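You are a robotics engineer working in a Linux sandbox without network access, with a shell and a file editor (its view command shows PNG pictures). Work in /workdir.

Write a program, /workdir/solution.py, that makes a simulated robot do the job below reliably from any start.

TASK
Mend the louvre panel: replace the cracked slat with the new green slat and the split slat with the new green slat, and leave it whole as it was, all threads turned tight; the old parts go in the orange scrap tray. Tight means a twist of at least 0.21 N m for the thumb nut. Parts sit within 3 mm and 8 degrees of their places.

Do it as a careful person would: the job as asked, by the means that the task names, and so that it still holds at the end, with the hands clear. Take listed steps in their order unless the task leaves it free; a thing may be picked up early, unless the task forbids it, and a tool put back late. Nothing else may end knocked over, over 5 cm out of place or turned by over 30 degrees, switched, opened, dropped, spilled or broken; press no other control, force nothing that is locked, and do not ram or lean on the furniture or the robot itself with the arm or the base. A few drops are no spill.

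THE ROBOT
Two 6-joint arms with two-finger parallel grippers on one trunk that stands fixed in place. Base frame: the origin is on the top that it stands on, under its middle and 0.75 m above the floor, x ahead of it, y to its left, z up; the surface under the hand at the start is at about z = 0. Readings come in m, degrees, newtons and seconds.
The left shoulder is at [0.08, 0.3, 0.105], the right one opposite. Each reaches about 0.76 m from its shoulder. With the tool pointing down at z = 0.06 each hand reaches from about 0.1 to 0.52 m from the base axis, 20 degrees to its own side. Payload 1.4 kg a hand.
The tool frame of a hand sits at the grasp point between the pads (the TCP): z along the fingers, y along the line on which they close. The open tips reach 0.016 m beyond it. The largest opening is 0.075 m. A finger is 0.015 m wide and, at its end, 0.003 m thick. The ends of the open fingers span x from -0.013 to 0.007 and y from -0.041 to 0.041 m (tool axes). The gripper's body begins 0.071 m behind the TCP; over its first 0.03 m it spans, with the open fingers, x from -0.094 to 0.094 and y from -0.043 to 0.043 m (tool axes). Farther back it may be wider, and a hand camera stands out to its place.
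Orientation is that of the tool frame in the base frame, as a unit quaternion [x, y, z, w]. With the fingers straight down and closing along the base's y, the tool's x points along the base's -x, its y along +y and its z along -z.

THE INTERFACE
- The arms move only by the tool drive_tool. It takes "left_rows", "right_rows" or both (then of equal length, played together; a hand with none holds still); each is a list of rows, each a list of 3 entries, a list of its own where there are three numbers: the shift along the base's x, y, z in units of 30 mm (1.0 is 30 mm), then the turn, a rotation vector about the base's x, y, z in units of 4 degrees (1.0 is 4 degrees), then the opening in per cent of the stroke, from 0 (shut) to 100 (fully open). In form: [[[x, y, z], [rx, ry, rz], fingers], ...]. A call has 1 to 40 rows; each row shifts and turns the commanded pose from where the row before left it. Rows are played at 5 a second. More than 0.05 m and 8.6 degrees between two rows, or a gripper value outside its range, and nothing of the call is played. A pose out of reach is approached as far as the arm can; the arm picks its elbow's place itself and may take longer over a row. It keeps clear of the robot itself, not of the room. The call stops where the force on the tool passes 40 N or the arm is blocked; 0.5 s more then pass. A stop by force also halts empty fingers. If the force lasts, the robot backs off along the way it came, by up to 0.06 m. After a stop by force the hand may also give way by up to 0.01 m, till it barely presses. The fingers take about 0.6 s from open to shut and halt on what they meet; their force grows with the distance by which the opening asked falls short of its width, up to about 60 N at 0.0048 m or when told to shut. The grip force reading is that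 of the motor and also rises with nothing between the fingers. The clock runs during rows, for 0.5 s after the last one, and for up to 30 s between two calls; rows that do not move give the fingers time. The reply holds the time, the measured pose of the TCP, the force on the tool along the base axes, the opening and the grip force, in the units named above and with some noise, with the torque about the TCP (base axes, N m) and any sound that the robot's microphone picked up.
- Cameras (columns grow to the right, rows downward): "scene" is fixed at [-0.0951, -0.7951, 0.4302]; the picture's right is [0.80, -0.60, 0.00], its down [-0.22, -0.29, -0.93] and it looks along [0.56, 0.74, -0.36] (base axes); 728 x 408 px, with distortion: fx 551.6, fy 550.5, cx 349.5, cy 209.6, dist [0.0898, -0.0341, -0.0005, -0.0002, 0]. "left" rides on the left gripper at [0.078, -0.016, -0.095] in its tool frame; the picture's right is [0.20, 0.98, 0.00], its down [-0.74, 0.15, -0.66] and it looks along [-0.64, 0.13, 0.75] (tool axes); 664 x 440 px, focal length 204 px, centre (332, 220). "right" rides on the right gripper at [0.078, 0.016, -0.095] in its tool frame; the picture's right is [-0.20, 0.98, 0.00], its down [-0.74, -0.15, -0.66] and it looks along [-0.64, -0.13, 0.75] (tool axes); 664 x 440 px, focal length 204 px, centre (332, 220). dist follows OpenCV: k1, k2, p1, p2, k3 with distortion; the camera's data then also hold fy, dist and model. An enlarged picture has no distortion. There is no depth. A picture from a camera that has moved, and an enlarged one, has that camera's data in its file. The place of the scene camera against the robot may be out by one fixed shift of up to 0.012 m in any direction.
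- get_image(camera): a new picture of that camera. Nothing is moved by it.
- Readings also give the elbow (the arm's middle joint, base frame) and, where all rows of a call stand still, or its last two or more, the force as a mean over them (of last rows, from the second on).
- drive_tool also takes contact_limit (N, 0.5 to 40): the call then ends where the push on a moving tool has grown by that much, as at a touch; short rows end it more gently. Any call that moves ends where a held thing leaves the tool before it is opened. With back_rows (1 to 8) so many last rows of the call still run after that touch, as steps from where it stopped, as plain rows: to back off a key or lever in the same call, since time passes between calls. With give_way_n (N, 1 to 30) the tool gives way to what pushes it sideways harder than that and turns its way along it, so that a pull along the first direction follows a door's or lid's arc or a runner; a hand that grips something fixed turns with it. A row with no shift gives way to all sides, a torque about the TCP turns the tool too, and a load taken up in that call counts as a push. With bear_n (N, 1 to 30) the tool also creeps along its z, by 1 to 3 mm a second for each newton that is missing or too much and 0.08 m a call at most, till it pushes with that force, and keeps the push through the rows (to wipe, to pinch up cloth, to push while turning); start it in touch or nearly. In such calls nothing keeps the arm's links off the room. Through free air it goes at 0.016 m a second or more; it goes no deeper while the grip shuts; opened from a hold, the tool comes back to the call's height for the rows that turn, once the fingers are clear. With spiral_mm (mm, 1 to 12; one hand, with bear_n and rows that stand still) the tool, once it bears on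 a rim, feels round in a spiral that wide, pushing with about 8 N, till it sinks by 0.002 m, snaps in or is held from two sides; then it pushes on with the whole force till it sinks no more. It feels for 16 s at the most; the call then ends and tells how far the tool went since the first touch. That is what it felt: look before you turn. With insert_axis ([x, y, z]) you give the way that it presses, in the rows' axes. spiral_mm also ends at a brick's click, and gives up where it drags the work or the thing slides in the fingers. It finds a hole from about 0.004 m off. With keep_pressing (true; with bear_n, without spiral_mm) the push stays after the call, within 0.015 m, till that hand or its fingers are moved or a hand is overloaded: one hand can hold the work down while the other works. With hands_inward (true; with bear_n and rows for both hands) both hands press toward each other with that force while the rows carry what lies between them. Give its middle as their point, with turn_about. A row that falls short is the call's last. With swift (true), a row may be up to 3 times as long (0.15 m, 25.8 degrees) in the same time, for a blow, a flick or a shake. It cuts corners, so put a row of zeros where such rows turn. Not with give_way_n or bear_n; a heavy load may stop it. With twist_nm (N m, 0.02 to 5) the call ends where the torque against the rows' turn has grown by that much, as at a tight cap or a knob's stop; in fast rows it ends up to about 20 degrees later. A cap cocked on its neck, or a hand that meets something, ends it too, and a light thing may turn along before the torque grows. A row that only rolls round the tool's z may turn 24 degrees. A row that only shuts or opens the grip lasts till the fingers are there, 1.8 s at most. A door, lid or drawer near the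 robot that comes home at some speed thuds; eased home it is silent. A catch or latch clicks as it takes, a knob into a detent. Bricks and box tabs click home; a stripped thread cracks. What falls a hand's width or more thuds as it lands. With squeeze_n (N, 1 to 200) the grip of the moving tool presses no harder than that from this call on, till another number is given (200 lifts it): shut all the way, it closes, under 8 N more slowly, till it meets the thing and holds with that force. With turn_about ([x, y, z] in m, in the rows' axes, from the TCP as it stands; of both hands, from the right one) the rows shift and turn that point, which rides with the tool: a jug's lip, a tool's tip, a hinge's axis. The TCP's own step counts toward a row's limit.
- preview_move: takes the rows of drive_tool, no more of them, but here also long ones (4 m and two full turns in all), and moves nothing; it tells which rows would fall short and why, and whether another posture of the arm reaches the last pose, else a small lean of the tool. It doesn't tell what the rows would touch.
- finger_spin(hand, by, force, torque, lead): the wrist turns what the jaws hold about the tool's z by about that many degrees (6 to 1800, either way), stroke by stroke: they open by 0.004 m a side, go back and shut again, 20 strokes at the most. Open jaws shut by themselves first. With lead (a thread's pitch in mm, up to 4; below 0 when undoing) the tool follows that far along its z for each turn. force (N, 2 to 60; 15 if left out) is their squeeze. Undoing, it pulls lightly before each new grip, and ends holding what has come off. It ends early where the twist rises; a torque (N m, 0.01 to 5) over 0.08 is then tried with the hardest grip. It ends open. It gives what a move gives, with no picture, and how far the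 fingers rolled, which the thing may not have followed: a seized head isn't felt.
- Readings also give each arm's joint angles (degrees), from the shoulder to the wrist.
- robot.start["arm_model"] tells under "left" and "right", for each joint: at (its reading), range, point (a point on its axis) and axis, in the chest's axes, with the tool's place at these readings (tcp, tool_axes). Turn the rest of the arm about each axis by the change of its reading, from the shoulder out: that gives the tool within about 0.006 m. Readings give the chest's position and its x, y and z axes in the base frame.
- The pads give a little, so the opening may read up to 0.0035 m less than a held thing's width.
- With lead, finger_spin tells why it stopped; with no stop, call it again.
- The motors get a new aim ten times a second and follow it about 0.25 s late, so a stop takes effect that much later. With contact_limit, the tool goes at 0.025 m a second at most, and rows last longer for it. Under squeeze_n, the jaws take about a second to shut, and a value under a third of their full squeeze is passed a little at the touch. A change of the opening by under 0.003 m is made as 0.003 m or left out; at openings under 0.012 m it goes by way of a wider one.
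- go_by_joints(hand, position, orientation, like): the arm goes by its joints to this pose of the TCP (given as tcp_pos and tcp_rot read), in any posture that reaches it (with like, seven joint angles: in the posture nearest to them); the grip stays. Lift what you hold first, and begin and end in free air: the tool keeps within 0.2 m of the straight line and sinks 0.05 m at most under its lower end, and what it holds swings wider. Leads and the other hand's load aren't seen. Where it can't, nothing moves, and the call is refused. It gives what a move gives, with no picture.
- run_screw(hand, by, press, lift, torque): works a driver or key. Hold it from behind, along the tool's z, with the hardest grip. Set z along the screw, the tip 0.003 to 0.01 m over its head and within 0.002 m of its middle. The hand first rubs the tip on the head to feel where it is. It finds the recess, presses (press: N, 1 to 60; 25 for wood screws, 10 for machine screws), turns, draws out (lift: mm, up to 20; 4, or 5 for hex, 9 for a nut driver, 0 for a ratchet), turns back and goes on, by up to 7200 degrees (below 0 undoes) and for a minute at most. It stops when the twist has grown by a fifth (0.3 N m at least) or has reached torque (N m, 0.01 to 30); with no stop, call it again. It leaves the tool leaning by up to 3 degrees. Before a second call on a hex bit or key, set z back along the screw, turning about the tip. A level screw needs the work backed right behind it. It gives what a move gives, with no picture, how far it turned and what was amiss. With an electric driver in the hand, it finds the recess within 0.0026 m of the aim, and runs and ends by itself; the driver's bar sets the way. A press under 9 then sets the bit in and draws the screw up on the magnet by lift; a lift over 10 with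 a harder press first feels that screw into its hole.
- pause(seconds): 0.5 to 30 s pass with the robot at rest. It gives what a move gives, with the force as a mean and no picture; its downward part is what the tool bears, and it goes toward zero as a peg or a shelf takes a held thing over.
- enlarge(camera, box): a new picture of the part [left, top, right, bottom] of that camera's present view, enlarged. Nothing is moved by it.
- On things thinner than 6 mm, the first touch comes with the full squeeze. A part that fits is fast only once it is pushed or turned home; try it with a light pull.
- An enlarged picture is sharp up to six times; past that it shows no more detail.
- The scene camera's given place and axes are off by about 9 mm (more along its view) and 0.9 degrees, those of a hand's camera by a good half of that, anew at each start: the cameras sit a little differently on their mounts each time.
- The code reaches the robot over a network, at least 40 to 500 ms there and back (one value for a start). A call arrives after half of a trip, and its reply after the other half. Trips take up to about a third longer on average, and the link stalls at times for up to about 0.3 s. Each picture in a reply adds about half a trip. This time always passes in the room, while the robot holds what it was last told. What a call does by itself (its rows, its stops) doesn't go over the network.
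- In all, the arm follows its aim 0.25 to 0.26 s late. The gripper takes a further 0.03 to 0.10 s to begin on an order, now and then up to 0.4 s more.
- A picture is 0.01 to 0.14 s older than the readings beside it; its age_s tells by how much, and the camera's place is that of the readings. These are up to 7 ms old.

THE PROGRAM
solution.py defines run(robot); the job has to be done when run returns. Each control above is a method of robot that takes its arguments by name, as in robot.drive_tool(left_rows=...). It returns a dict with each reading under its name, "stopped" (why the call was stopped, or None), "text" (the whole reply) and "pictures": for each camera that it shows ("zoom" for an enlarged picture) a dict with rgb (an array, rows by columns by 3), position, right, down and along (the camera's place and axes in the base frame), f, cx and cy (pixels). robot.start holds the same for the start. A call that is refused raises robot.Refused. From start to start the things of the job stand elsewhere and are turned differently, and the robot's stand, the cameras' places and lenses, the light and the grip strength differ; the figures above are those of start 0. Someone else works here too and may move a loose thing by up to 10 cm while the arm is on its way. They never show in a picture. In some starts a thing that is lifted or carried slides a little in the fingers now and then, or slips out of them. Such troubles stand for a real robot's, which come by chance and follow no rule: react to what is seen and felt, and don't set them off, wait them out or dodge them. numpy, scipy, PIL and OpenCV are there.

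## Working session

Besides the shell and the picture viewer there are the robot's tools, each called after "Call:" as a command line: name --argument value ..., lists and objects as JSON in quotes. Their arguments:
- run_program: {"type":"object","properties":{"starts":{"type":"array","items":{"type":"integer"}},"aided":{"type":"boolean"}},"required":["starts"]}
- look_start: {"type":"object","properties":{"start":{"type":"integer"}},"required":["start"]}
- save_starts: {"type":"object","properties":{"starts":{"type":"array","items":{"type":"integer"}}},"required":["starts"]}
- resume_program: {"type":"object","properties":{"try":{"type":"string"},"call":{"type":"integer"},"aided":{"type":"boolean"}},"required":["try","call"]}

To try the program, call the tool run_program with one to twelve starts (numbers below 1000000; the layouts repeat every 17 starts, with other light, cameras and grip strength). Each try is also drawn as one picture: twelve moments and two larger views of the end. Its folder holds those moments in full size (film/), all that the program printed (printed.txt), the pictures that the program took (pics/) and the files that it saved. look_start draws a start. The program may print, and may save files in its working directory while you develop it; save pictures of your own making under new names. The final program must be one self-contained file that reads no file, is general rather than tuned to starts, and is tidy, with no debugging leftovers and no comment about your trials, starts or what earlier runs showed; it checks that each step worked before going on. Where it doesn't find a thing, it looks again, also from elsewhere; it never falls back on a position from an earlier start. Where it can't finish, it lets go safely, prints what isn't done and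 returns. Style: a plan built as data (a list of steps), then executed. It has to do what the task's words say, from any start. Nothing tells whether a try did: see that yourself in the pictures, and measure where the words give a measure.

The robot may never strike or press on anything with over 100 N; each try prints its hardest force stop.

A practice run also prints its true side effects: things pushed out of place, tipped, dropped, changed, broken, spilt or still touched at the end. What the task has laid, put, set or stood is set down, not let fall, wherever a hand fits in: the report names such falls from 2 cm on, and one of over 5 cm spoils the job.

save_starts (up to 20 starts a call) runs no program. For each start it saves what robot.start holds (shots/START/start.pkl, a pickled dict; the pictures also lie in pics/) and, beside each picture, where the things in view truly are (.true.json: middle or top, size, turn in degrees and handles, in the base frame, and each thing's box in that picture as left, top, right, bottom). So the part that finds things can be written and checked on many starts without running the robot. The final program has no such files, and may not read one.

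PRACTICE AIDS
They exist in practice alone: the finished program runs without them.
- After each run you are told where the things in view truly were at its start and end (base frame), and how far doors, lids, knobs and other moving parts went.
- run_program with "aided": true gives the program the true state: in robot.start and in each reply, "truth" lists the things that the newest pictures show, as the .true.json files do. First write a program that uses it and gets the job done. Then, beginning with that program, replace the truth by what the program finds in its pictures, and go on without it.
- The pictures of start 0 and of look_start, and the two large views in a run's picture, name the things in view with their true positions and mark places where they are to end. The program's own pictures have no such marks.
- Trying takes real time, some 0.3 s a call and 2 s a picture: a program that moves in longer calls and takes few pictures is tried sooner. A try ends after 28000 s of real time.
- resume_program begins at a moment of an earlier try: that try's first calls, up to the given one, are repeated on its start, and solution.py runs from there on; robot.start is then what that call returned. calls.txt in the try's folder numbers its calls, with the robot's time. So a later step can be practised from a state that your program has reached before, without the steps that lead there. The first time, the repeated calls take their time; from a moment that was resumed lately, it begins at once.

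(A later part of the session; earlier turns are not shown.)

```bash
cd /workdir && cat src/a_geom.py src/b_parts.py src/c_vision.py
```

```text
import copy
from collections import namedtuple

import cv2
import numpy as np
from scipy.optimize import least_squares
from scipy.spatial import ConvexHull
from scipy.spatial.transform import Rotation

MM = 0.001


class Failed(Exception):
    """A step could not be done."""


class Slipped(Failed):
    """A part is not in the fingers, or not as it should be."""


# ---------------------------------------------------------------- rigid motions (4 x 4 matrices)

def from_twist(v):
    T = np.eye(4)
    T[:3, :3] = Rotation.from_rotvec(np.array(v[3:], float)).as_matrix()
    T[:3, 3] = v[:3]
    return T


def to_twist(T):
    return np.r_[T[:3, 3], Rotation.from_matrix(T[:3, :3]).as_rotvec()]


def shift(x=0.0, y=0.0, z=0.0):
    return from_twist([x, y, z, 0, 0, 0])


def turn(x=0.0, y=0.0, z=0.0):
    """Rotation by a rotation vector in degrees."""
    return from_twist(np.r_[0, 0, 0, np.radians([x, y, z])])


def inv(T):
    out = np.eye(4)
    out[:3, :3] = T[:3, :3].T
    out[:3, 3] = -T[:3, :3].T @ T[:3, 3]
    return out


def apply(T, points):
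    return np.asarray(points, float) @ T[:3, :3].T + T[:3, 3]


def gap(A, B):
    """Shift and rotation vector, along the base axes, that lead from pose A to pose B."""
    return np.r_[B[:3, 3] - A[:3, 3], Rotation.from_matrix(B[:3, :3] @ A[:3, :3].T).as_rotvec()]


def distance(A, B, lever=0.12):
    """The larger of the shift between two poses and what their turn does at the end of a lever."""
    step = gap(A, B)
    return max(np.linalg.norm(step[:3]), lever * np.linalg.norm(step[3:]))


def heading(T):
    return np.degrees(np.arctan2(T[1, 0], T[0, 0]))


def tilt(T):
    return np.degrees(np.arccos(np.clip(T[2, 2], -1, 1)))


def flat(x, y, yaw=0.0, z=0.0):
    return shift(x, y, z) @ turn(z=yaw)


def level(T, z=0.0):
    return flat(T[0, 3], T[1, 3], heading(T), z)


def at_height(T, z):
    return shift(z=z - T[2, 3]) @ T


DOWN = turn(y=180)


# ---------------------------------------------------------------- convex solids

PLAIN, GREEN, ORANGE, BRASS, LID, HOLE, HAND = range(7)
GREENNESS = np.array([-0.25, 0.45, -0.45, -0.25, -0.12, np.nan, np.nan])


class Solid:
    """A convex solid: corners, face planes, and edges as (corner, corner, face, face, smooth)."""

    def __init__(self, corners, normals, offsets, edges, colour):
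        self.corners, self.normals, self.offsets = corners, normals, offsets
        self.edges, self.colour = edges, colour

    def moved(self, T):
        out = copy.copy(self)
        out.corners = apply(T, self.corners)
        out.normals = self.normals @ T[:3, :3].T
        out.offsets = self.offsets + out.normals @ T[:3, 3]
        return out


def moved(solids, T):
    return [s.moved(T) for s in solids]


def prism(outline, z, colour, smooth=False):
    """An anticlockwise outline drawn out between the heights z."""
    outline = np.array(outline, float)
    n = len(outline)
    corners = np.vstack([np.c_[outline, np.full(n, h)] for h in sorted(z)])
    along = np.roll(outline, -1, 0) - outline
    sides = np.c_[along[:, 1], -along[:, 0], np.zeros(n)] / np.linalg.norm(along, axis=1)[:, None]
    normals = np.vstack([sides, [0, 0, -1], [0, 0, 1]])
    offsets = (normals * corners[[*range(n), 0, n]]).sum(1)
    edges = []
    for i in range(n):
        j = (i + 1) % n
        edges += [(i, j, i, n, False), (n + i, n + j, i, n + 1, False), (j, n + j, i, j, smooth)]
    return Solid(corners, normals, offsets, edges, colour)


def box(x, y, z, colour=GREEN):
    (x0, x1), (y0, y1) = sorted(x), sorted(y)
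    return prism([(x0, y0), (x1, y0), (x1, y1), (x0, y1)], z, colour)


def cylinder(x, y, radius, z, colour=BRASS, sides=12):
    a = np.arange(sides) * 2 * np.pi / sides
    radius = radius * 2 / (1 + np.cos(np.pi / sides))
    return prism(np.c_[x + radius * np.cos(a), y + radius * np.sin(a)], z, colour, smooth=True)


def hull(points, colour=HAND):
    points = np.array(points, float)
    planes = np.unique(ConvexHull(points).equations.round(9), axis=0)
    return Solid(points, planes[:, :3], -planes[:, 3], [], colour)


def cast(solids, eye, rays):
    """For each ray: the depth of the first solid it meets, its index (or -1) and the normal there."""
    depth = np.full(len(rays), 9.0)
    index = np.full(len(rays), -1)
    normal = np.zeros((len(rays), 3))
    for k, solid in enumerate(solids):
        slope = rays @ solid.normals.T
        slope[np.abs(slope) < 1e-12] = 1e-12
        t = (solid.offsets - solid.normals @ eye) / slope
        entries = np.where(slope < 0, t, -1)
        enter, leave = entries.max(1), np.where(slope > 0, t, 9).min(1)
        hit = (0 < enter) & (enter < leave) & (enter < depth)
        depth[hit], index[hit], normal[hit] = enter[hit], k, solid.normals[entries[hit].argmax(1)]
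    return depth, index, normal


# ---------------------------------------------------------------- the parts
# Frame axes: x along the slats, y along the strips, z up from the table, origin between the studs.

STUD_X, STUD_TOP = 0.090, 0.049
RAIL_TOP, STRIP_TOP = 0.027, 0.037
DOWEL_Y = 0.130
SLAT_Y = [0.04 * (i - 2.5) for i in range(6)]
SLAT_Z, SLAT_LEAN = 0.021, 40.0
TRAY_FLOOR, REST_Z = 0.004, 0.030
FINGER_END = 0.016


def both(a):
    return -a, a


def frame_solids():
    notches = [-0.15] + [y + side for y in SLAT_Y for side in both(0.0078)] + [0.15]
    solids = []
    for s in both(1):
        solids += [box((s * 0.0872, s * 0.105), both(0.15), (0, RAIL_TOP)),
                   box((s * 0.075, s * 0.0873), both(0.15), (0, 0.015)),
                   box(both(0.0748), (s * 0.124, s * 0.15), (0, 0.0366)),
                   cylinder(s * STUD_X, 0, 0.003, (RAIL_TOP, STUD_TOP - MM))]
        solids += [box((s * 0.075, s * 0.0873), tooth, (0.014, RAIL_TOP)) for tooth in zip(notches[::2], notches[1::2])]
        solids += [cylinder(s * STUD_X, y, 0.0028, (RAIL_TOP, 0.0342)) for y in both(DOWEL_Y)]
    return solids


def bar(half_x, half_y, corner, z):
    """A green bar along z with its long edges taken off by the steps in corner."""
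    half = [(half_x - dx, half_y - dy) for dx, dy in corner]
    half += [(-x, y) for x, y in half[::-1]]
    return prism(np.r_[half, np.negative(half)], z, GREEN, smooth=True)


def slat_solids():
    plate = bar(0.022, 0.003, [(0, 0.0018), (0.0005, 0.0005), (0.0018, 0)], both(0.073))
    tenons = [bar(0.006, 0.006, [(0, 0.0011), (0.0011, 0)], (s * 0.071, s * 0.0861)) for s in both(1)]
    return moved([plate], turn(x=SLAT_LEAN) @ turn(y=90)) + moved(tenons, turn(y=90))


def strip_solids():
    holes = [cylinder(0, y, 0.0037, (0.009, 0.01001), HOLE) for y in (-DOWEL_Y, 0, DOWEL_Y)]
    return [box(both(0.0145), both(0.148), (0, 0.01))] + holes


def nut_solids():
    return [cylinder(0, 0, 0.014, (0.0056, 0.0134), sides=24), cylinder(0, 0, 0.0133, (0.013, 0.014), LID, sides=24),
            cylinder(0, 0, 0.0034, (0.013, 0.01401), HOLE)]


def tray_solids():
    walls = [box((s * 0.112, s * 0.115), both(0.075), (0, 0.03), ORANGE) for s in both(1)]
    walls += [box(both(0.115), (s * 0.072, s * 0.075), (0, 0.03), ORANGE) for s in both(1)]
    return walls + [box(both(0.114), both(0.074), (0, TRAY_FLOOR), ORANGE)]


def hand_solids(opening):
    """Slightly oversized fingers and palm in the tool frame."""
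    sections = [((-0.011, 0.0085), 0.0035, 0.0168), ((-0.085, 0.010), 0.0235, -0.060), ((-0.085, 0.010), 0.0235, -0.08)]
    fingers = [hull([(x, s * (opening / 2 + y), z) for xs, thick, z in sections for x in xs for y in (-0.0008, thick)])
               for s in both(1)]
    return fingers + [hull([(x, y, z) for x in (-0.094, 0.011) for y in both(0.045) for z in (-0.065, -0.2)])]

# ---------------------------------------------------------------- pictures

class View:
    """A picture of a hand camera, with the readings of its arm."""

    def __init__(self, picture, arm):
        self.arm = arm
        self.image = cv2.GaussianBlur(np.asarray(picture["rgb"], np.float32), (0, 0), 0.7)
        self.size = np.array(self.image.shape[1::-1])
        self.f, self.centre = picture["f"], np.array([picture["cx"], picture["cy"]])
        self.read = camera_pose(picture) @ inv(arm.given_mount)
        self.joints, self.opening = arm.joints, arm.opening

    @property
    def tool(self):
        return self.arm.true_pose(self.read, self.joints)

    @property
    def camera(self):
        return self.tool @ self.arm.mount

    def pixels(self, local):
        """Pixels of points that are given in the camera's frame."""
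        return local[..., :2] / np.maximum(local[..., 2:], 1e-4) * self.f + self.centre

    def rays(self, pixels):
        return np.c_[(pixels - self.centre) / self.f, np.ones(len(pixels))]

    def inside(self, local, margin=4):
        pixels = self.pixels(local)
        return (local[:, 2] > 0.02) & (pixels > margin).all(1) & (pixels < self.size - margin).all(1)

    def sample(self, pixels):
        grid = np.float32(pixels - 0.5)
        return cv2.remap(self.image, grid, None, cv2.INTER_LINEAR, borderMode=cv2.BORDER_REPLICATE)

    def hand(self):
        return moved(hand_solids(self.opening), self.tool)

    def colours(self, points, screens=()):
        """The colours at a grid of points in the room, and which of them are in sight."""
        camera = self.camera
        local = apply(inv(camera), points)
        seen = self.inside(local.reshape(-1, 3))
        rays = points.reshape(-1, 3)[seen] - camera[:3, 3]
        seen[seen] = cast(self.hand() + list(screens), camera[:3, 3], rays)[0] > 0.995
        return self.sample(self.pixels(local)), seen.reshape(points.shape[:-1])


def camera_pose(picture):
    T = shift(*picture["position"])
    T[:3, :3] = Rotation.from_matrix(np.c_[picture["right"], picture["down"], picture["along"]]).as_matrix()
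    return T


def greenness(rgb):
    return (rgb[..., 1] - rgb[..., 0]) / (rgb[..., 1] + rgb[..., 0] + 20)


def hue(rgb):
    red, green, blue = np.moveaxis(rgb, -1, 0)
    return np.degrees(np.arctan2(np.sqrt(3) * (green - blue), 2 * red - green - blue))


def table_like(rgb):
    """How far the hue lies from that of the table (degrees), and whether the colour is as full as the table's."""
    fullness = (rgb[..., 0] - rgb[..., 2]) / (rgb[..., 0] + 10)
    wood = (fullness > 0.35) & (np.abs(hue(rgb) - 35) < 12)
    if not wood.any():
        return hue(rgb), wood
    return hue(rgb) - np.median(hue(rgb)[wood]), fullness > 0.5 * np.median(fullness[wood])


def is_bare(rgb):
    off, full = table_like(rgb)
    return full & (np.abs(off) < 10)


def is_green(rgb):
    return np.clip(greenness(rgb) / 0.1, -1, 1)


def is_orange(rgb):
    off, full = table_like(rgb)
    return np.where(full & (off < -10) & (rgb[..., 0] > 90), 1.0, -1.0)


def is_brass(rgb):
    off, full = table_like(rgb)
    return np.where(full & (off < 30), np.clip(off / 5 - 1, -1, 1), -1.0)


# ---------------------------------------------------------------- coarse search in a view from above

def search(view, look, around, reach, screens, count, cell=0.003):
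    """The best places [(score, pose)] of a flat pattern at a height.

    tell(colours) is +1 on the thing's colour and -1 elsewhere. The pattern is a list of
    (half length in x, half length in y, expected value), each painted over the one before.
    """
    tell, patches, height, yaws = look[:4]
    radius = int(np.hypot(*patches[0][:2]) / cell) + 1
    steps = np.arange(-int(reach / cell) - radius, int(reach / cell) + radius + 1) * cell
    x, y = np.meshgrid(around[0] + steps, around[1] + steps, indexing="ij")
    colours, seen = view.colours(np.dstack([x, y, np.full_like(x, height)]), screens)
    plan = np.float32(tell(colours) * seen)
    u, v = np.mgrid[-radius:radius + 1, -radius:radius + 1] * cell
    scores = []
    for yaw in np.radians(yaws):
        a, b = u * np.cos(yaw) + v * np.sin(yaw), v * np.cos(yaw) - u * np.sin(yaw)
        pattern = np.zeros(u.shape, np.float32)
        for half_x, half_y, value in patches:
            pattern[(np.abs(a) <= half_x) & (np.abs(b) <= half_y)] = value
        for side in (pattern > 0, pattern < 0):
            pattern[side] /= 2 * side.sum()
        scores.append(cv2.matchTemplate(plan, pattern, cv2.TM_CCORR))
    best, best_yaw = np.max(scores, 0), np.argmax(scores, 0)
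    x, y = x[radius:-radius, radius:-radius], y[radius:-radius, radius:-radius]
    found = []
    for _ in range(count):
        k = np.unravel_index(best.argmax(), best.shape)
        found.append((float(best[k]), flat(x[k], y[k], yaws[best_yaw[k]])))
        best[np.hypot(x - x[k], y - y[k]) < 0.03] = -1
    return found


# ---------------------------------------------------------------- fitting a model to the edges in pictures

def model_edges(view, solids, others, pose):
    """Points on the visible edges of a model, their pixels and normals, and the step in greenness across them."""
    to_camera = inv(view.camera) @ pose
    eye = inv(to_camera)[:3, 3]
    points, tangents, owners = [], [], []
    for k, solid in enumerate(solids):
        faces_eye = solid.normals @ eye > solid.offsets
        for a, b, f, g, smooth in solid.edges:
            if faces_eye[f] != faces_eye[g] or (faces_eye[f] and not smooth):
                start, along = solid.corners[a], solid.corners[b] - solid.corners[a]
                length = np.linalg.norm(along) / np.linalg.norm(start + along / 2 - eye) * view.f
                n = int(np.clip(round(length / 5), 1, 150))
                points.append(start + (np.arange(n)[:, None] + 0.5) / n * along)
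                tangents += [along] * n
                owners += [k] * n
    points, tangents, owners = np.vstack(points), np.array(tangents), np.array(owners)
    keep = view.inside(apply(to_camera, points))
    points, tangents, owners = points[keep], tangents[keep] @ to_camera[:3, :3].T, owners[keep]
    local = apply(to_camera, points)
    pixels = view.pixels(local)
    along = tangents[:, :2] * local[:, 2:] - local[:, :2] * tangents[:, 2:]
    normals = along[:, ::-1] * [1, -1] / (np.linalg.norm(along, axis=1)[:, None] + 1e-12)

    scene = solids + moved(view.hand() + list(others), inv(pose))
    colours = np.array([s.colour for s in scene] + [PLAIN])
    (depth_a, hit_a, face_a), (depth_b, hit_b, face_b) = [
        cast(scene, eye, view.rays(pixels + 0.8 * s * normals) @ to_camera[:3, :3]) for s in both(1)]
    slack = 1.5 * MM + 4 * local[:, 2] / view.f
    keep = ((hit_a == owners) | (hit_b == owners)) & (np.minimum(depth_a, depth_b) > local[:, 2] - slack)
    keep &= (colours[hit_a] != HAND) & (colours[hit_b] != HAND)
    keep &= (np.abs(depth_a - depth_b) > slack) | ((face_a * face_b).sum(1) < 0.85) | (colours[hit_a] != colours[hit_b])
    green_step = np.nan_to_num(GREENNESS[colours[hit_b]] - GREENNESS[colours[hit_a]])
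    return points[keep], pixels[keep], normals[keep], green_step[keep]


def picture_edges(view, pixels, normals, green_step, reach):
    """Offsets and strengths of the three clearest edges across each model edge point."""
    steps = np.arange(-reach - 1.5, reach + 1.51, 0.5)
    across = pixels[:, None] + steps[None, :, None] * normals[:, None]
    along = (normals[:, ::-1] * [-1, 1])[:, None]
    profile = np.mean([view.sample(across + a * along) for a in (-1.5, 0, 1.5)], 0)
    slope = np.linalg.norm(profile[:, 2:] - profile[:, :-2], axis=2)
    before, here, after = slope[:, :-2], slope[:, 1:-1], slope[:, 2:]
    peak = (here > before) & (here >= after)
    offsets = steps[2:-2] + peak * 0.25 * (after - before) / (np.abs(2 * here - before - after) + 1e-6)
    contrast = here / np.sqrt(profile[:, 2:-2].mean(2) + 10)
    green = np.pad(greenness(profile), ((0, 0), (2, 2)), mode="edge")
    agrees = np.clip((green[:, 8:] - green[:, :-8]) / (0.3 * green_step[:, None] + 1e-9), 0, 1)
    strength = peak * np.clip((contrast - 0.2) / 0.8, 0, 1) * np.where(green_step[:, None] != 0, agrees, 0.6)
    order = np.argsort(-strength - 1e-4 * here * peak, axis=1)[:, :3]
    return np.take_along_axis(offsets, order, 1), np.take_along_axis(strength, order, 1)


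def fit(views, solids, guess, spread, others=(), reaches=(6, 3, 1.5)):
    """The pose of a model that fits the views, and the share of its edges that is found there.

    The share is that of the worst supported direction of motion, so it is low for a half match.
    spread: how far the pose may lie from the guess, along and about its own axes (mm, degrees).
    reaches: how far edges are looked for in each round (mm).
    """
    prior = np.diag(np.r_[np.array(spread[:3]) * MM, np.radians(spread[3:])] ** -2.0)
    pose, share = guess, 0.0
    for reach_mm in reaches:
        measured = []
        for view in views:
            points, pixels, normals, green_step = model_edges(view, solids, others, pose)
            keep = (green_step != 0) | (reach_mm < 5) | (np.count_nonzero(green_step) < 30)
            if keep.sum() >= 8:
                points, pixels, normals, green_step = points[keep], pixels[keep], normals[keep], green_step[keep]
                to_camera = inv(view.camera)
                reach = max(2.5, round(reach_mm * MM * view.f / np.median(apply(to_camera @ pose, points)[:, 2])))
                telling = (green_step != 0) | (np.count_nonzero(green_step) < 30)
                measured.append((view, to_camera, reach, points, pixels, normals, telling,
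                                 *picture_edges(view, pixels, normals, green_step, reach)))
        if sum(len(entry[3]) for entry in measured) < 20:
            return pose, 0.0
        for narrowing in np.geomspace(0.7, 0.15, 6):
            H, b = prior.copy(), -prior @ to_twist(inv(guess) @ pose)
            expected, found = prior.copy(), prior.copy()
            for view, to_camera, reach, points, pixels, normals, telling, offsets, strengths in measured:
                sigma = max(reach * narrowing, 0.6)
                local = apply(to_camera @ pose, points)
                misses = offsets - ((view.pixels(local) - pixels) * normals).sum(1)[:, None]
                weights = strengths / (1 + (misses / sigma) ** 2) ** 2
                pick = np.arange(len(points)), weights.argmax(1)
                pull = np.c_[normals, -(normals * local[:, :2]).sum(1) / local[:, 2]] * view.f / local[:, 2:]
                pull = pull @ (to_camera @ pose)[:3, :3]
                J = np.c_[pull, np.cross(points, pull)]
                weight = weights[pick] / max(sigma, 1.5) ** 2
                H += J.T @ (J * weight[:, None])
                b += J.T @ (weight * misses[pick])
                near = np.abs(misses[pick]) < np.maximum(1.5, MM * view.f / local[:, 2])
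                near &= telling & (strengths[pick] > 0.1)
                expected += J[telling].T @ J[telling]
                found += J[near].T @ J[near]
            pose = pose @ from_twist(np.linalg.solve(H, b))
        share = float(np.linalg.eigvals(np.linalg.solve(expected, found)).real.min())
    return pose, share
```

```bash
cd /workdir && cat src/d_arm.py src/e_room.py
```

```text
# ---------------------------------------------------------------- an arm

JOINTS = [0, 1, 3, 4, 5, 6]
STROKE = 0.075
STILL = np.zeros(6)
CLEAR = 0.095
STIFFNESS = 2500
UP = np.array([0.0, 0.0, 1.0])
TIP_MARK = (0.0060, 0.0016, 0.0145)


class Arm:
    """One arm. Poses given to it and by it are true ones: its calibration corrects the readings."""

    def __init__(self, robot, side):
        self.robot, self.side = robot, side
        start = robot.start
        model, chest = start["arm_model"][side], np.array(start["chest position"])
        self.model_joints = np.radians(model["at"])[JOINTS]
        self.limits = np.radians(model["range"])[JOINTS]
        self.pivots = np.array(model["point"])[JOINTS] + chest
        self.axes = np.array(model["axis"])[JOINTS]
        self.model_tool = shift(*(np.array(model["tcp"]) + chest))
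        self.model_tool[:3, :3] = Rotation.from_matrix(np.transpose(model["tool_axes"])).as_matrix()
        self.note(start)
        self.given_mount = self.mount = inv(self.read) @ camera_pose(start["pictures"][side])
        self.errors, self.base = np.zeros(12), np.eye(4)
        self.fingers = 100.0
        self.held = self.in_hand = self.grip = None

    def note(self, reply):
        side = self.side
        self.read = shift(*reply[side + "_tcp_pos"])
        self.read[:3, :3] = Rotation.from_quat(reply[side + "_tcp_rot"]).as_matrix()
        self.joints = np.radians(reply[side + "_joint angles"])[JOINTS]
        self.opening = reply[side + "_opening"]
        self.force, self.torque = np.array(reply[side + "_ft_force"]), np.array(reply[side + "_torque"])
        return reply

    # kinematics

    def forward(self, joints):
        """The tool's pose and the Jacobian at these joint angles."""
        T, pivots, axes = np.eye(4), [], []
        turns = Rotation.from_rotvec(self.axes * (joints - self.model_joints)[:, None]).as_matrix()
        for pivot, axis, R in zip(self.pivots, self.axes, turns):
            pivots.append(apply(T, pivot))
            axes.append(T[:3, :3] @ axis)
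            T = T @ np.r_[np.c_[R, pivot - R @ pivot], [[0, 0, 0, 1]]]
        T = T @ self.model_tool
        return T, np.c_[np.cross(axes, T[:3, 3] - pivots), axes].T

    def solve(self, goal):
        """Joint angles that come nearest to a pose, position first, and the pose that they give."""
        joints, scale = self.joints.copy(), np.repeat([1, 0.05], 3)
        low, high = self.limits.T + np.radians([[1], [-1]])
        T, J = self.forward(joints)
        joints[-1] = (joints[-1] + gap(T, goal)[3:] @ J[3:, -1] + np.pi) % (2 * np.pi) - np.pi
        joints = np.clip(joints, low, high)
        for _ in range(60):
            T, J = self.forward(joints)
            miss, J = gap(T, goal) * scale, J * scale[:, None]
            pull = J.T @ miss
            J = J * ~((joints <= low) & (pull < 0) | (joints >= high) & (pull > 0))
            step = np.linalg.solve(J.T @ J + 1e-5 * np.eye(6), J.T @ miss)
            if np.abs(step).max() < 2e-4:
                break
            joints = np.clip(joints + step * min(1, 0.3 / np.abs(step).max()), low, high)
        return joints, T

    def correction(self, joints):
        """The motion from the read pose to the true one: each joint has an offset and a slope."""
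        true_joints = joints + self.errors[:6] + self.errors[6:] * (joints - self.model_joints)
        return self.base @ self.forward(true_joints)[0] @ inv(self.forward(joints)[0])

    def true_pose(self, read, joints):
        return self.correction(joints) @ read

    def read_pose(self, true):
        """What the readings will be at a true pose."""
        read = true
        for _ in range(2):
            read = inv(self.correction(self.solve(read)[0])) @ true
        return read

    def aim(self, true):
        """The readings to aim at for a true pose, or for the nearest one in reach."""
        read = self.read_pose(true)
        nearest = self.solve(read)[1]
        return read if distance(read, nearest) < 0.5 * MM else nearest

    @property
    def tool(self):
        return self.true_pose(self.read, self.joints)

    def reaches(self, goal):
        read = self.read_pose(goal)
        return distance(read, self.solve(read)[1]) < 0.5 * MM

    # motion

    def row(self, step=STILL, fingers=None):
        fingers = self.fingers if fingers is None else fingers
        return [list(step[:3] / 0.03), list(np.degrees(step[3:]) / 4), fingers]

    def drive(self, rows, **options):
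        reply = self.note(self.robot.drive_tool(**{self.side + "_rows": rows}, **options))
        if self.held and abs(self.opening - self.grip.width) > 3 * MM:
            raise Slipped(f"a {self.held[0]} slipped out of the fingers")
        return reply

    def head_for(self, read_goal, pace, gain=1.0, **options):
        step = gap(self.read, read_goal) * gain
        n = max(np.linalg.norm(step[:3]) / pace, np.linalg.norm(step[3:]) / np.radians(8), 1)
        n = min(int(np.ceil(n)), 39)
        return self.drive([self.row(step / n)] * n + [self.row()], **options)

    def move(self, goal, within=5 * MM, pace=0.025):
        """Go straight to a pose through free air and settle there."""
        read_goal = self.aim(goal)
        for attempt in range(3 if within > MM else 5):
            reply = self.head_for(read_goal, pace, 1.0 if attempt < 2 else 0.6)
            if reply["stopped"]:
                raise Failed(f"the {self.side} arm was stopped on its way: {reply['stopped']}")
            if distance(self.read, read_goal) < within:
                break

    def travel(self, goal, within=5 * MM):
        """Go up, across and down to a pose."""
        height = max(CLEAR, min(self.tool[2, 3], goal[2, 3]))
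        if distance(at_height(self.tool, 0), at_height(goal, 0)) > 0.012:
            if self.tool[2, 3] < height - 0.01:
                self.move(at_height(self.tool, height), within=0.02)
            if goal[2, 3] < height - 0.01:
                self.move(at_height(goal, height), within=0.02)
        self.move(goal, within)

    def pull(self, way, limit=9.0):
        """Shift the tool by a vector; tell whether something holds it back."""
        return bool(self.head_for(self.aim(shift(*way) @ self.tool), 4 * MM, contact_limit=limit)["stopped"])

    def creep(self, goal, way, step=2.5 * MM, steer=True):
        """Go in short steps along a direction up to a pose; stop and tell where something resists."""
        for _ in range(40):
            left = (goal - self.tool)[:3, 3] @ way
            if left < 0.5 * MM:
                break
            if steer:
                ahead = shift(*(-way * max(left - step, 0))) @ goal
            else:
                ahead = shift(*(way * min(left, step))) @ self.tool
            self.head_for(self.aim(ahead), 4 * MM)
            if -self.force @ way > 3 or np.linalg.norm(self.torque) > 0.13:
                return True
        return False

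    def ease(self, way):
        """Take back most of the push after a touch."""
        self.drive([self.row(np.r_[way * min(self.force @ way + 1, 0) / STIFFNESS, 0, 0, 0])])

    def wiggle(self, radius, yaw):
        """Feel round in widening circles, rocking about the upright."""
        a = np.linspace(0, 4 * np.pi, 21)
        reach = np.sin(np.pi * np.linspace(0, 1, 21) ** 1.5) ** 0.7
        path = np.c_[radius * np.cos(a), radius * np.sin(a), np.zeros((21, 3)), np.radians(yaw) * np.sin(1.5 * a)] * reach[:, None]
        self.drive([self.row(step) for step in np.diff(path, axis=0)] + [self.row()])

    def set_fingers(self, opening, **options):
        self.fingers = float(np.clip(100 * opening / STROKE, 0, 100))
        self.drive([self.row()] * 2, **options)

    def rows_through(self, poses, fingers):
        reads = [self.read_pose(pose) for pose in poses]
        return [self.row(gap(a, b), fingers) for a, b in zip(reads, reads[1:])]

    # seeing

    def look(self):
        view = View(self.robot.get_image(camera=self.side)["pictures"][self.side], self)
        self.read, self.plain_view = view.read, view
        return view

    def zoom(self, points, margin=12):
        """An enlarged picture of these points in the room."""
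        plain = self.plain_view
        pixels = plain.pixels(apply(inv(self.tool @ self.mount), points))
        low, high = pixels.min(0) - margin, pixels.max(0) + margin
        half = plain.size / 2 * np.clip(((high - low) / plain.size).max(), 1 / 6, 1)
        middle = np.clip((low + high) / 2, half, plain.size - half)
        window = [int(round(v)) for v in (*(middle - half), *(middle + half))]
        return View(self.robot.enlarge(camera=self.side, box=window)["pictures"]["zoom"], self)

    def tip_marks(self, opening):
        x, y, z = TIP_MARK
        return np.array([(x, s * (opening / 2 + y), z) for s in both(1)])

    def find_tips(self, view):
        """Pixels of the two fingertips against the bare table."""
        marks = apply(inv(self.mount), self.tip_marks(view.opening))
        image = view.image
        warmth = image[..., 0] - image[..., 2]
        tips = []
        for pixel, scale in zip(view.pixels(marks), view.f / marks[:, 2]):
            half = int(0.014 * scale)
            u, v = np.maximum(pixel.astype(int) - half, 0)
            window = warmth[v:v + 2 * half, u:u + 2 * half]
            table, finger = np.median(window[:4]), np.percentile(window, 2)
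            dark = window < (table + finger) / 2
            labels = cv2.connectedComponents(np.uint8(dark))[1]
            rim = labels[-1][labels[-1] > 0]
            if table - finger < 25 or not len(rim):
                return None
            rows, columns = np.nonzero(labels == np.bincount(rim).argmax())
            top = rows < rows.min() + 1.4 * MM * scale
            tips.append((u + columns[top].mean() + 0.5, v + rows[top].mean() + 0.5))
        return np.array(tips)

    def calibrate_mount(self):
        """Find where the camera sits on the hand from the fingertips at two openings."""
        self.look()
        sightings = []
        for opening in (0.03, STROKE):
            self.set_fingers(opening)
            view = self.zoom(apply(self.tool, self.tip_marks(STROKE)), margin=30)
            tips = self.find_tips(view)
            if tips is None:
                return False
            sightings.append((view, tips))

        def mount(x):
            return shift(*x[:3]) @ self.given_mount @ from_twist(np.r_[0, 0, 0, x[3:]])

        def misses(x):
            seen = [view.pixels(apply(inv(mount(x)), self.tip_marks(view.opening))) - tips for view, tips in sightings]
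            return np.r_[np.ravel(seen), x[:3] / 0.006, x[3:] / np.radians(0.3)]

        result = least_squares(misses, np.zeros(6), x_scale=0.01)
        if np.abs(result.fun[:8]).max() > 2.0:
            return False
        self.mount = mount(result.x)
        return True

    def calibrate_joints(self, sightings):
        """Find the joint errors from [(view, pose of one still, level thing in that view's camera)]."""
        first = sightings[0][0].camera @ sightings[0][1]
        spread = np.radians(np.repeat([2.5, 0.5], 6))

        def misses(x):
            self.errors = x[3:]
            thing = flat(x[0], x[1], np.degrees(x[2]))
            out = [gap(view.tool, thing @ inv(seen) @ inv(self.mount)) for view, seen in sightings]
            return np.r_[np.ravel(out / np.repeat([0.8 * MM, np.radians(0.2)], 3)), x[3:] / spread]

        start = np.r_[first[:2, 3], np.radians(heading(first)), self.errors]
        result = least_squares(misses, start, x_scale=0.01, loss="soft_l1", f_scale=1.5)
        misfit = np.sqrt(np.mean(misses(result.x) ** 2))
        return flat(*result.x[:2], np.degrees(result.x[2])), misfit



# ---------------------------------------------------------------- finding things

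NEAR, FAR = -1, 1
FRAME, TRAY, REST = ("frame", 0), ("tray", 0), ("rest", 0)
NEW_SLATS = [("slat", "new 0"), ("slat", "new 1")]
SEATS = {**{("nut", s): shift(s * STUD_X, 0, STRIP_TOP) for s in both(1)},
         **{("strip", s): shift(s * STUD_X, 0, RAIL_TOP) for s in both(1)},
         **{("slat", i): shift(0, y, SLAT_Z) for i, y in enumerate(SLAT_Y)}}
SOLIDS = {"frame": frame_solids(), "tray": tray_solids(), "rest": [],
          "nut": nut_solids(), "strip": strip_solids(), "slat": slat_solids()}
FOOTPRINTS = {"frame": (0.105, 0.15), "tray": (0.115, 0.075), "rest": (0.1, 0.065),
              "nut": (0.014, 0.014), "strip": (0.0145, 0.148), "slat": (0.086, 0.022)}

# How a thing shows from above: its colour, its pattern at a height, and its pose over that pattern.
Look = namedtuple("Look", "tell patches height yaws pose")
LOOKS = {
    "frame": Look(is_green, [(0.125, 0.17, -1), (0.105, 0.15, 1), (0.075, 0.124, 0)], STRIP_TOP, range(-60, 61, 4), shift()),
    "tray": Look(is_orange, [(0.135, 0.095, -1), (0.115, 0.075, 1)], 0.02, range(-88, 91, 4), shift()),
    "strip": Look(is_green, [(0.026, 0.165, -1), (0.0145, 0.148, 1)], 0.008, range(-180, 0, 3), shift()),
    "nut": Look(is_brass, [(0.021, 0.021, -1), (0.016, 0.016, 0), (0.011, 0.011, 1)], 0.014, [0], shift()),
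    "slat": Look(is_green, [(0.1, 0.034, -1), (0.086, 0.022, 0), (0.073, 0.02, 1)], 0.009, range(-88, 91, 4),
                 shift(z=0.0075) @ turn(x=90 - SLAT_LEAN)),
    "racked slat": Look(is_green, [(0.1, 0.032, -1), (0.086, 0.022, 0), (0.073, 0.012, 1)], REST_Z, range(-60, 61, 4),
                        shift(z=REST_Z)),
}
SURE, LIKELY, FAINT = 0.55, 0.35, 0.15
CELL = 0.004
TABLE = np.dstack([*np.mgrid[0.06:0.5:CELL, -0.56:0.56:CELL], np.zeros((110, 280))])
LOOKOUT = 0.19
HOMES = {"right": flat(0.25, -0.40, 0, 0.16) @ DOWN, "left": flat(0.24, 0.42, 0, 0.16) @ DOWN}


class Room:
    """What is known of the table: the poses of things, what sits in the frame, and where the top is bare."""

    def __init__(self, arms):
        self.arms = arms
        self.pose = {}
        self.seated = set(SEATS)
        self.bare = np.zeros(TABLE.shape[:2], bool)

    def solids(self, thing):
        parts = sorted(self.seated) if thing == FRAME else []
        return SOLIDS[thing[0]] + [solid for part in parts for solid in moved(SOLIDS[part[0]], SEATS[part])]

    def loads(self, without=None):
        return [solid for arm in self.arms if arm.held not in (None, without)
                for solid in moved(SOLIDS[arm.held[0]], arm.tool @ arm.in_hand)]

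    def scenery(self, without=None):
        return self.loads(without) + [solid for thing, pose in self.pose.items() if thing != without
                                      for solid in moved(self.solids(thing), pose)]

    def survey(self, arm, x, y):
        """Look down on a place from high up, and note where the table is bare."""
        arm.travel(flat(np.clip(x - 0.08, 0.17, 0.3), y, 0, LOOKOUT) @ DOWN, within=0.02)
        view = arm.look()
        colours, seen = view.colours(TABLE, self.scenery())
        self.bare[seen] = is_bare(colours[seen])
        return view

    def candidates(self, view, thing, look, around, reach, count=4):
        """Poses [(share, pose)] at which a thing may be seen, the best fitting first."""
        known = [pose[:2, 3] for other, pose in self.pose.items() if other != thing and other[0] == thing[0]]
        fits = []
        for score, place in search(view, look, around, reach, self.loads(), count):
            if score > 0.3 and all(np.linalg.norm(place[:2, 3] - other) > 0.02 for other in known):
                spread = (12, 12, 12, 5, 5, 5) if thing == FRAME else (8, 8, 4, 12 if thing[0] == "slat" else 2, 2, 4)
                pose, share = fit([view], self.solids(thing), place @ look.pose, spread, self.scenery(thing), (12, 8, 4, 3, 1.5))
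                fits.append((share, pose))
                if share > SURE:
                    break
        return sorted(fits, key=lambda found: -found[0])

    def find(self, arm, thing, around, looks=None):
        """Look for a thing from above, first around a place and then from elsewhere; return the view."""
        x, y = around
        for dx, dy, reach in ((0, 0, 0.14), (-0.04, -0.07, 0.2), (0.04, 0.07, 0.2), (0, -0.16, 0.35), (0, 0.16, 0.35)):
            view = self.survey(arm, x + dx, y + dy)
            for look in looks or [thing[0]]:
                for share, pose in self.candidates(view, thing, LOOKS[look], around, reach)[:1]:
                    if share > LIKELY:
                        self.pose[thing] = pose
                        return view
        raise Failed(f"a {thing[0]} is not to be seen")

    def sight(self, thing, views, enough=FAINT):
        """Bring a thing's pose up to date from close by; False if it is not where it was."""
        before = self.pose[thing]
        if thing[0] != "slat":
            before = level(before, before[2, 3] * (thing[0] in ("nut", "strip")))
        spread = (5, 5, 3, 4 if thing[0] == "slat" else 1, 1, 0.1 if thing[0] == "nut" else 3)
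        pose, share = fit(views, self.solids(thing), before, spread, self.scenery(thing))
        seen = share > SURE or (share > enough and distance(before, pose, lever=0.08) < 5 * MM)
        if seen:
            self.pose[thing] = pose
        return seen

    def views_of(self, arm, thing):
        view = arm.look()
        return [arm.zoom(apply(self.pose[thing], SOLIDS["nut"][0].corners)) if thing[0] == "nut" else view]

    def approach(self, arm, thing, stance, looks=None, within=3 * MM):
        """Go to the pose stance(pose of a thing), and see the thing from there."""
        for enough in (LIKELY, FAINT, FAINT, FAINT):
            arm.travel(stance(self.pose[thing]), within)
            if self.sight(thing, self.views_of(arm, thing), enough):
                return
            self.find(arm, thing, self.pose[thing][:2, 3], looks)
        raise Failed(f"a {thing[0]} does not stay in sight")

    def free_spot(self, footprint, wish, room, usable):
        """A level pose near a wished one at which a footprint has bare table around it."""
        free = self.bare.copy()
        for thing, pose in self.pose.items():
            free &= (np.abs(apply(inv(level(pose)), TABLE)[..., :2]) > FOOTPRINTS[thing[0]]).any(-1)
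        clearance = cv2.distanceTransform(np.uint8(free), cv2.DIST_L2, 5) * CELL
        radius = int(np.hypot(*footprint) / CELL) + 1
        cells = np.dstack([*np.mgrid[-radius:radius + 1, -radius:radius + 1] * CELL, np.zeros((2 * radius + 1,) * 2)])
        away = np.linalg.norm(TABLE[..., :2] - wish[:2, 3], axis=-1)
        yaws, scores = heading(wish) + np.array([0, -8, 8, -16, 16]), []
        for yaw in yaws:
            covered = (np.abs(apply(turn(z=-yaw), cells)[..., :2]) <= footprint).all(-1)
            least = cv2.erode(clearance, np.uint8(covered), borderValue=0)
            scores.append(np.where(least > 0, np.minimum(least, room) - 0.08 * away - 1e-4 * abs(yaw - yaws[0]), -1))
        scores = np.array(scores)
        for _ in range(30):
            k, i, j = np.unravel_index(scores.argmax(), scores.shape)
            spot = flat(*TABLE[i, j, :2], yaws[k])
            if scores[k, i, j] > -1 and usable(spot):
                return spot
            scores[:, np.linalg.norm(TABLE - TABLE[i, j], axis=-1) < 0.015] = -1
        return None
```

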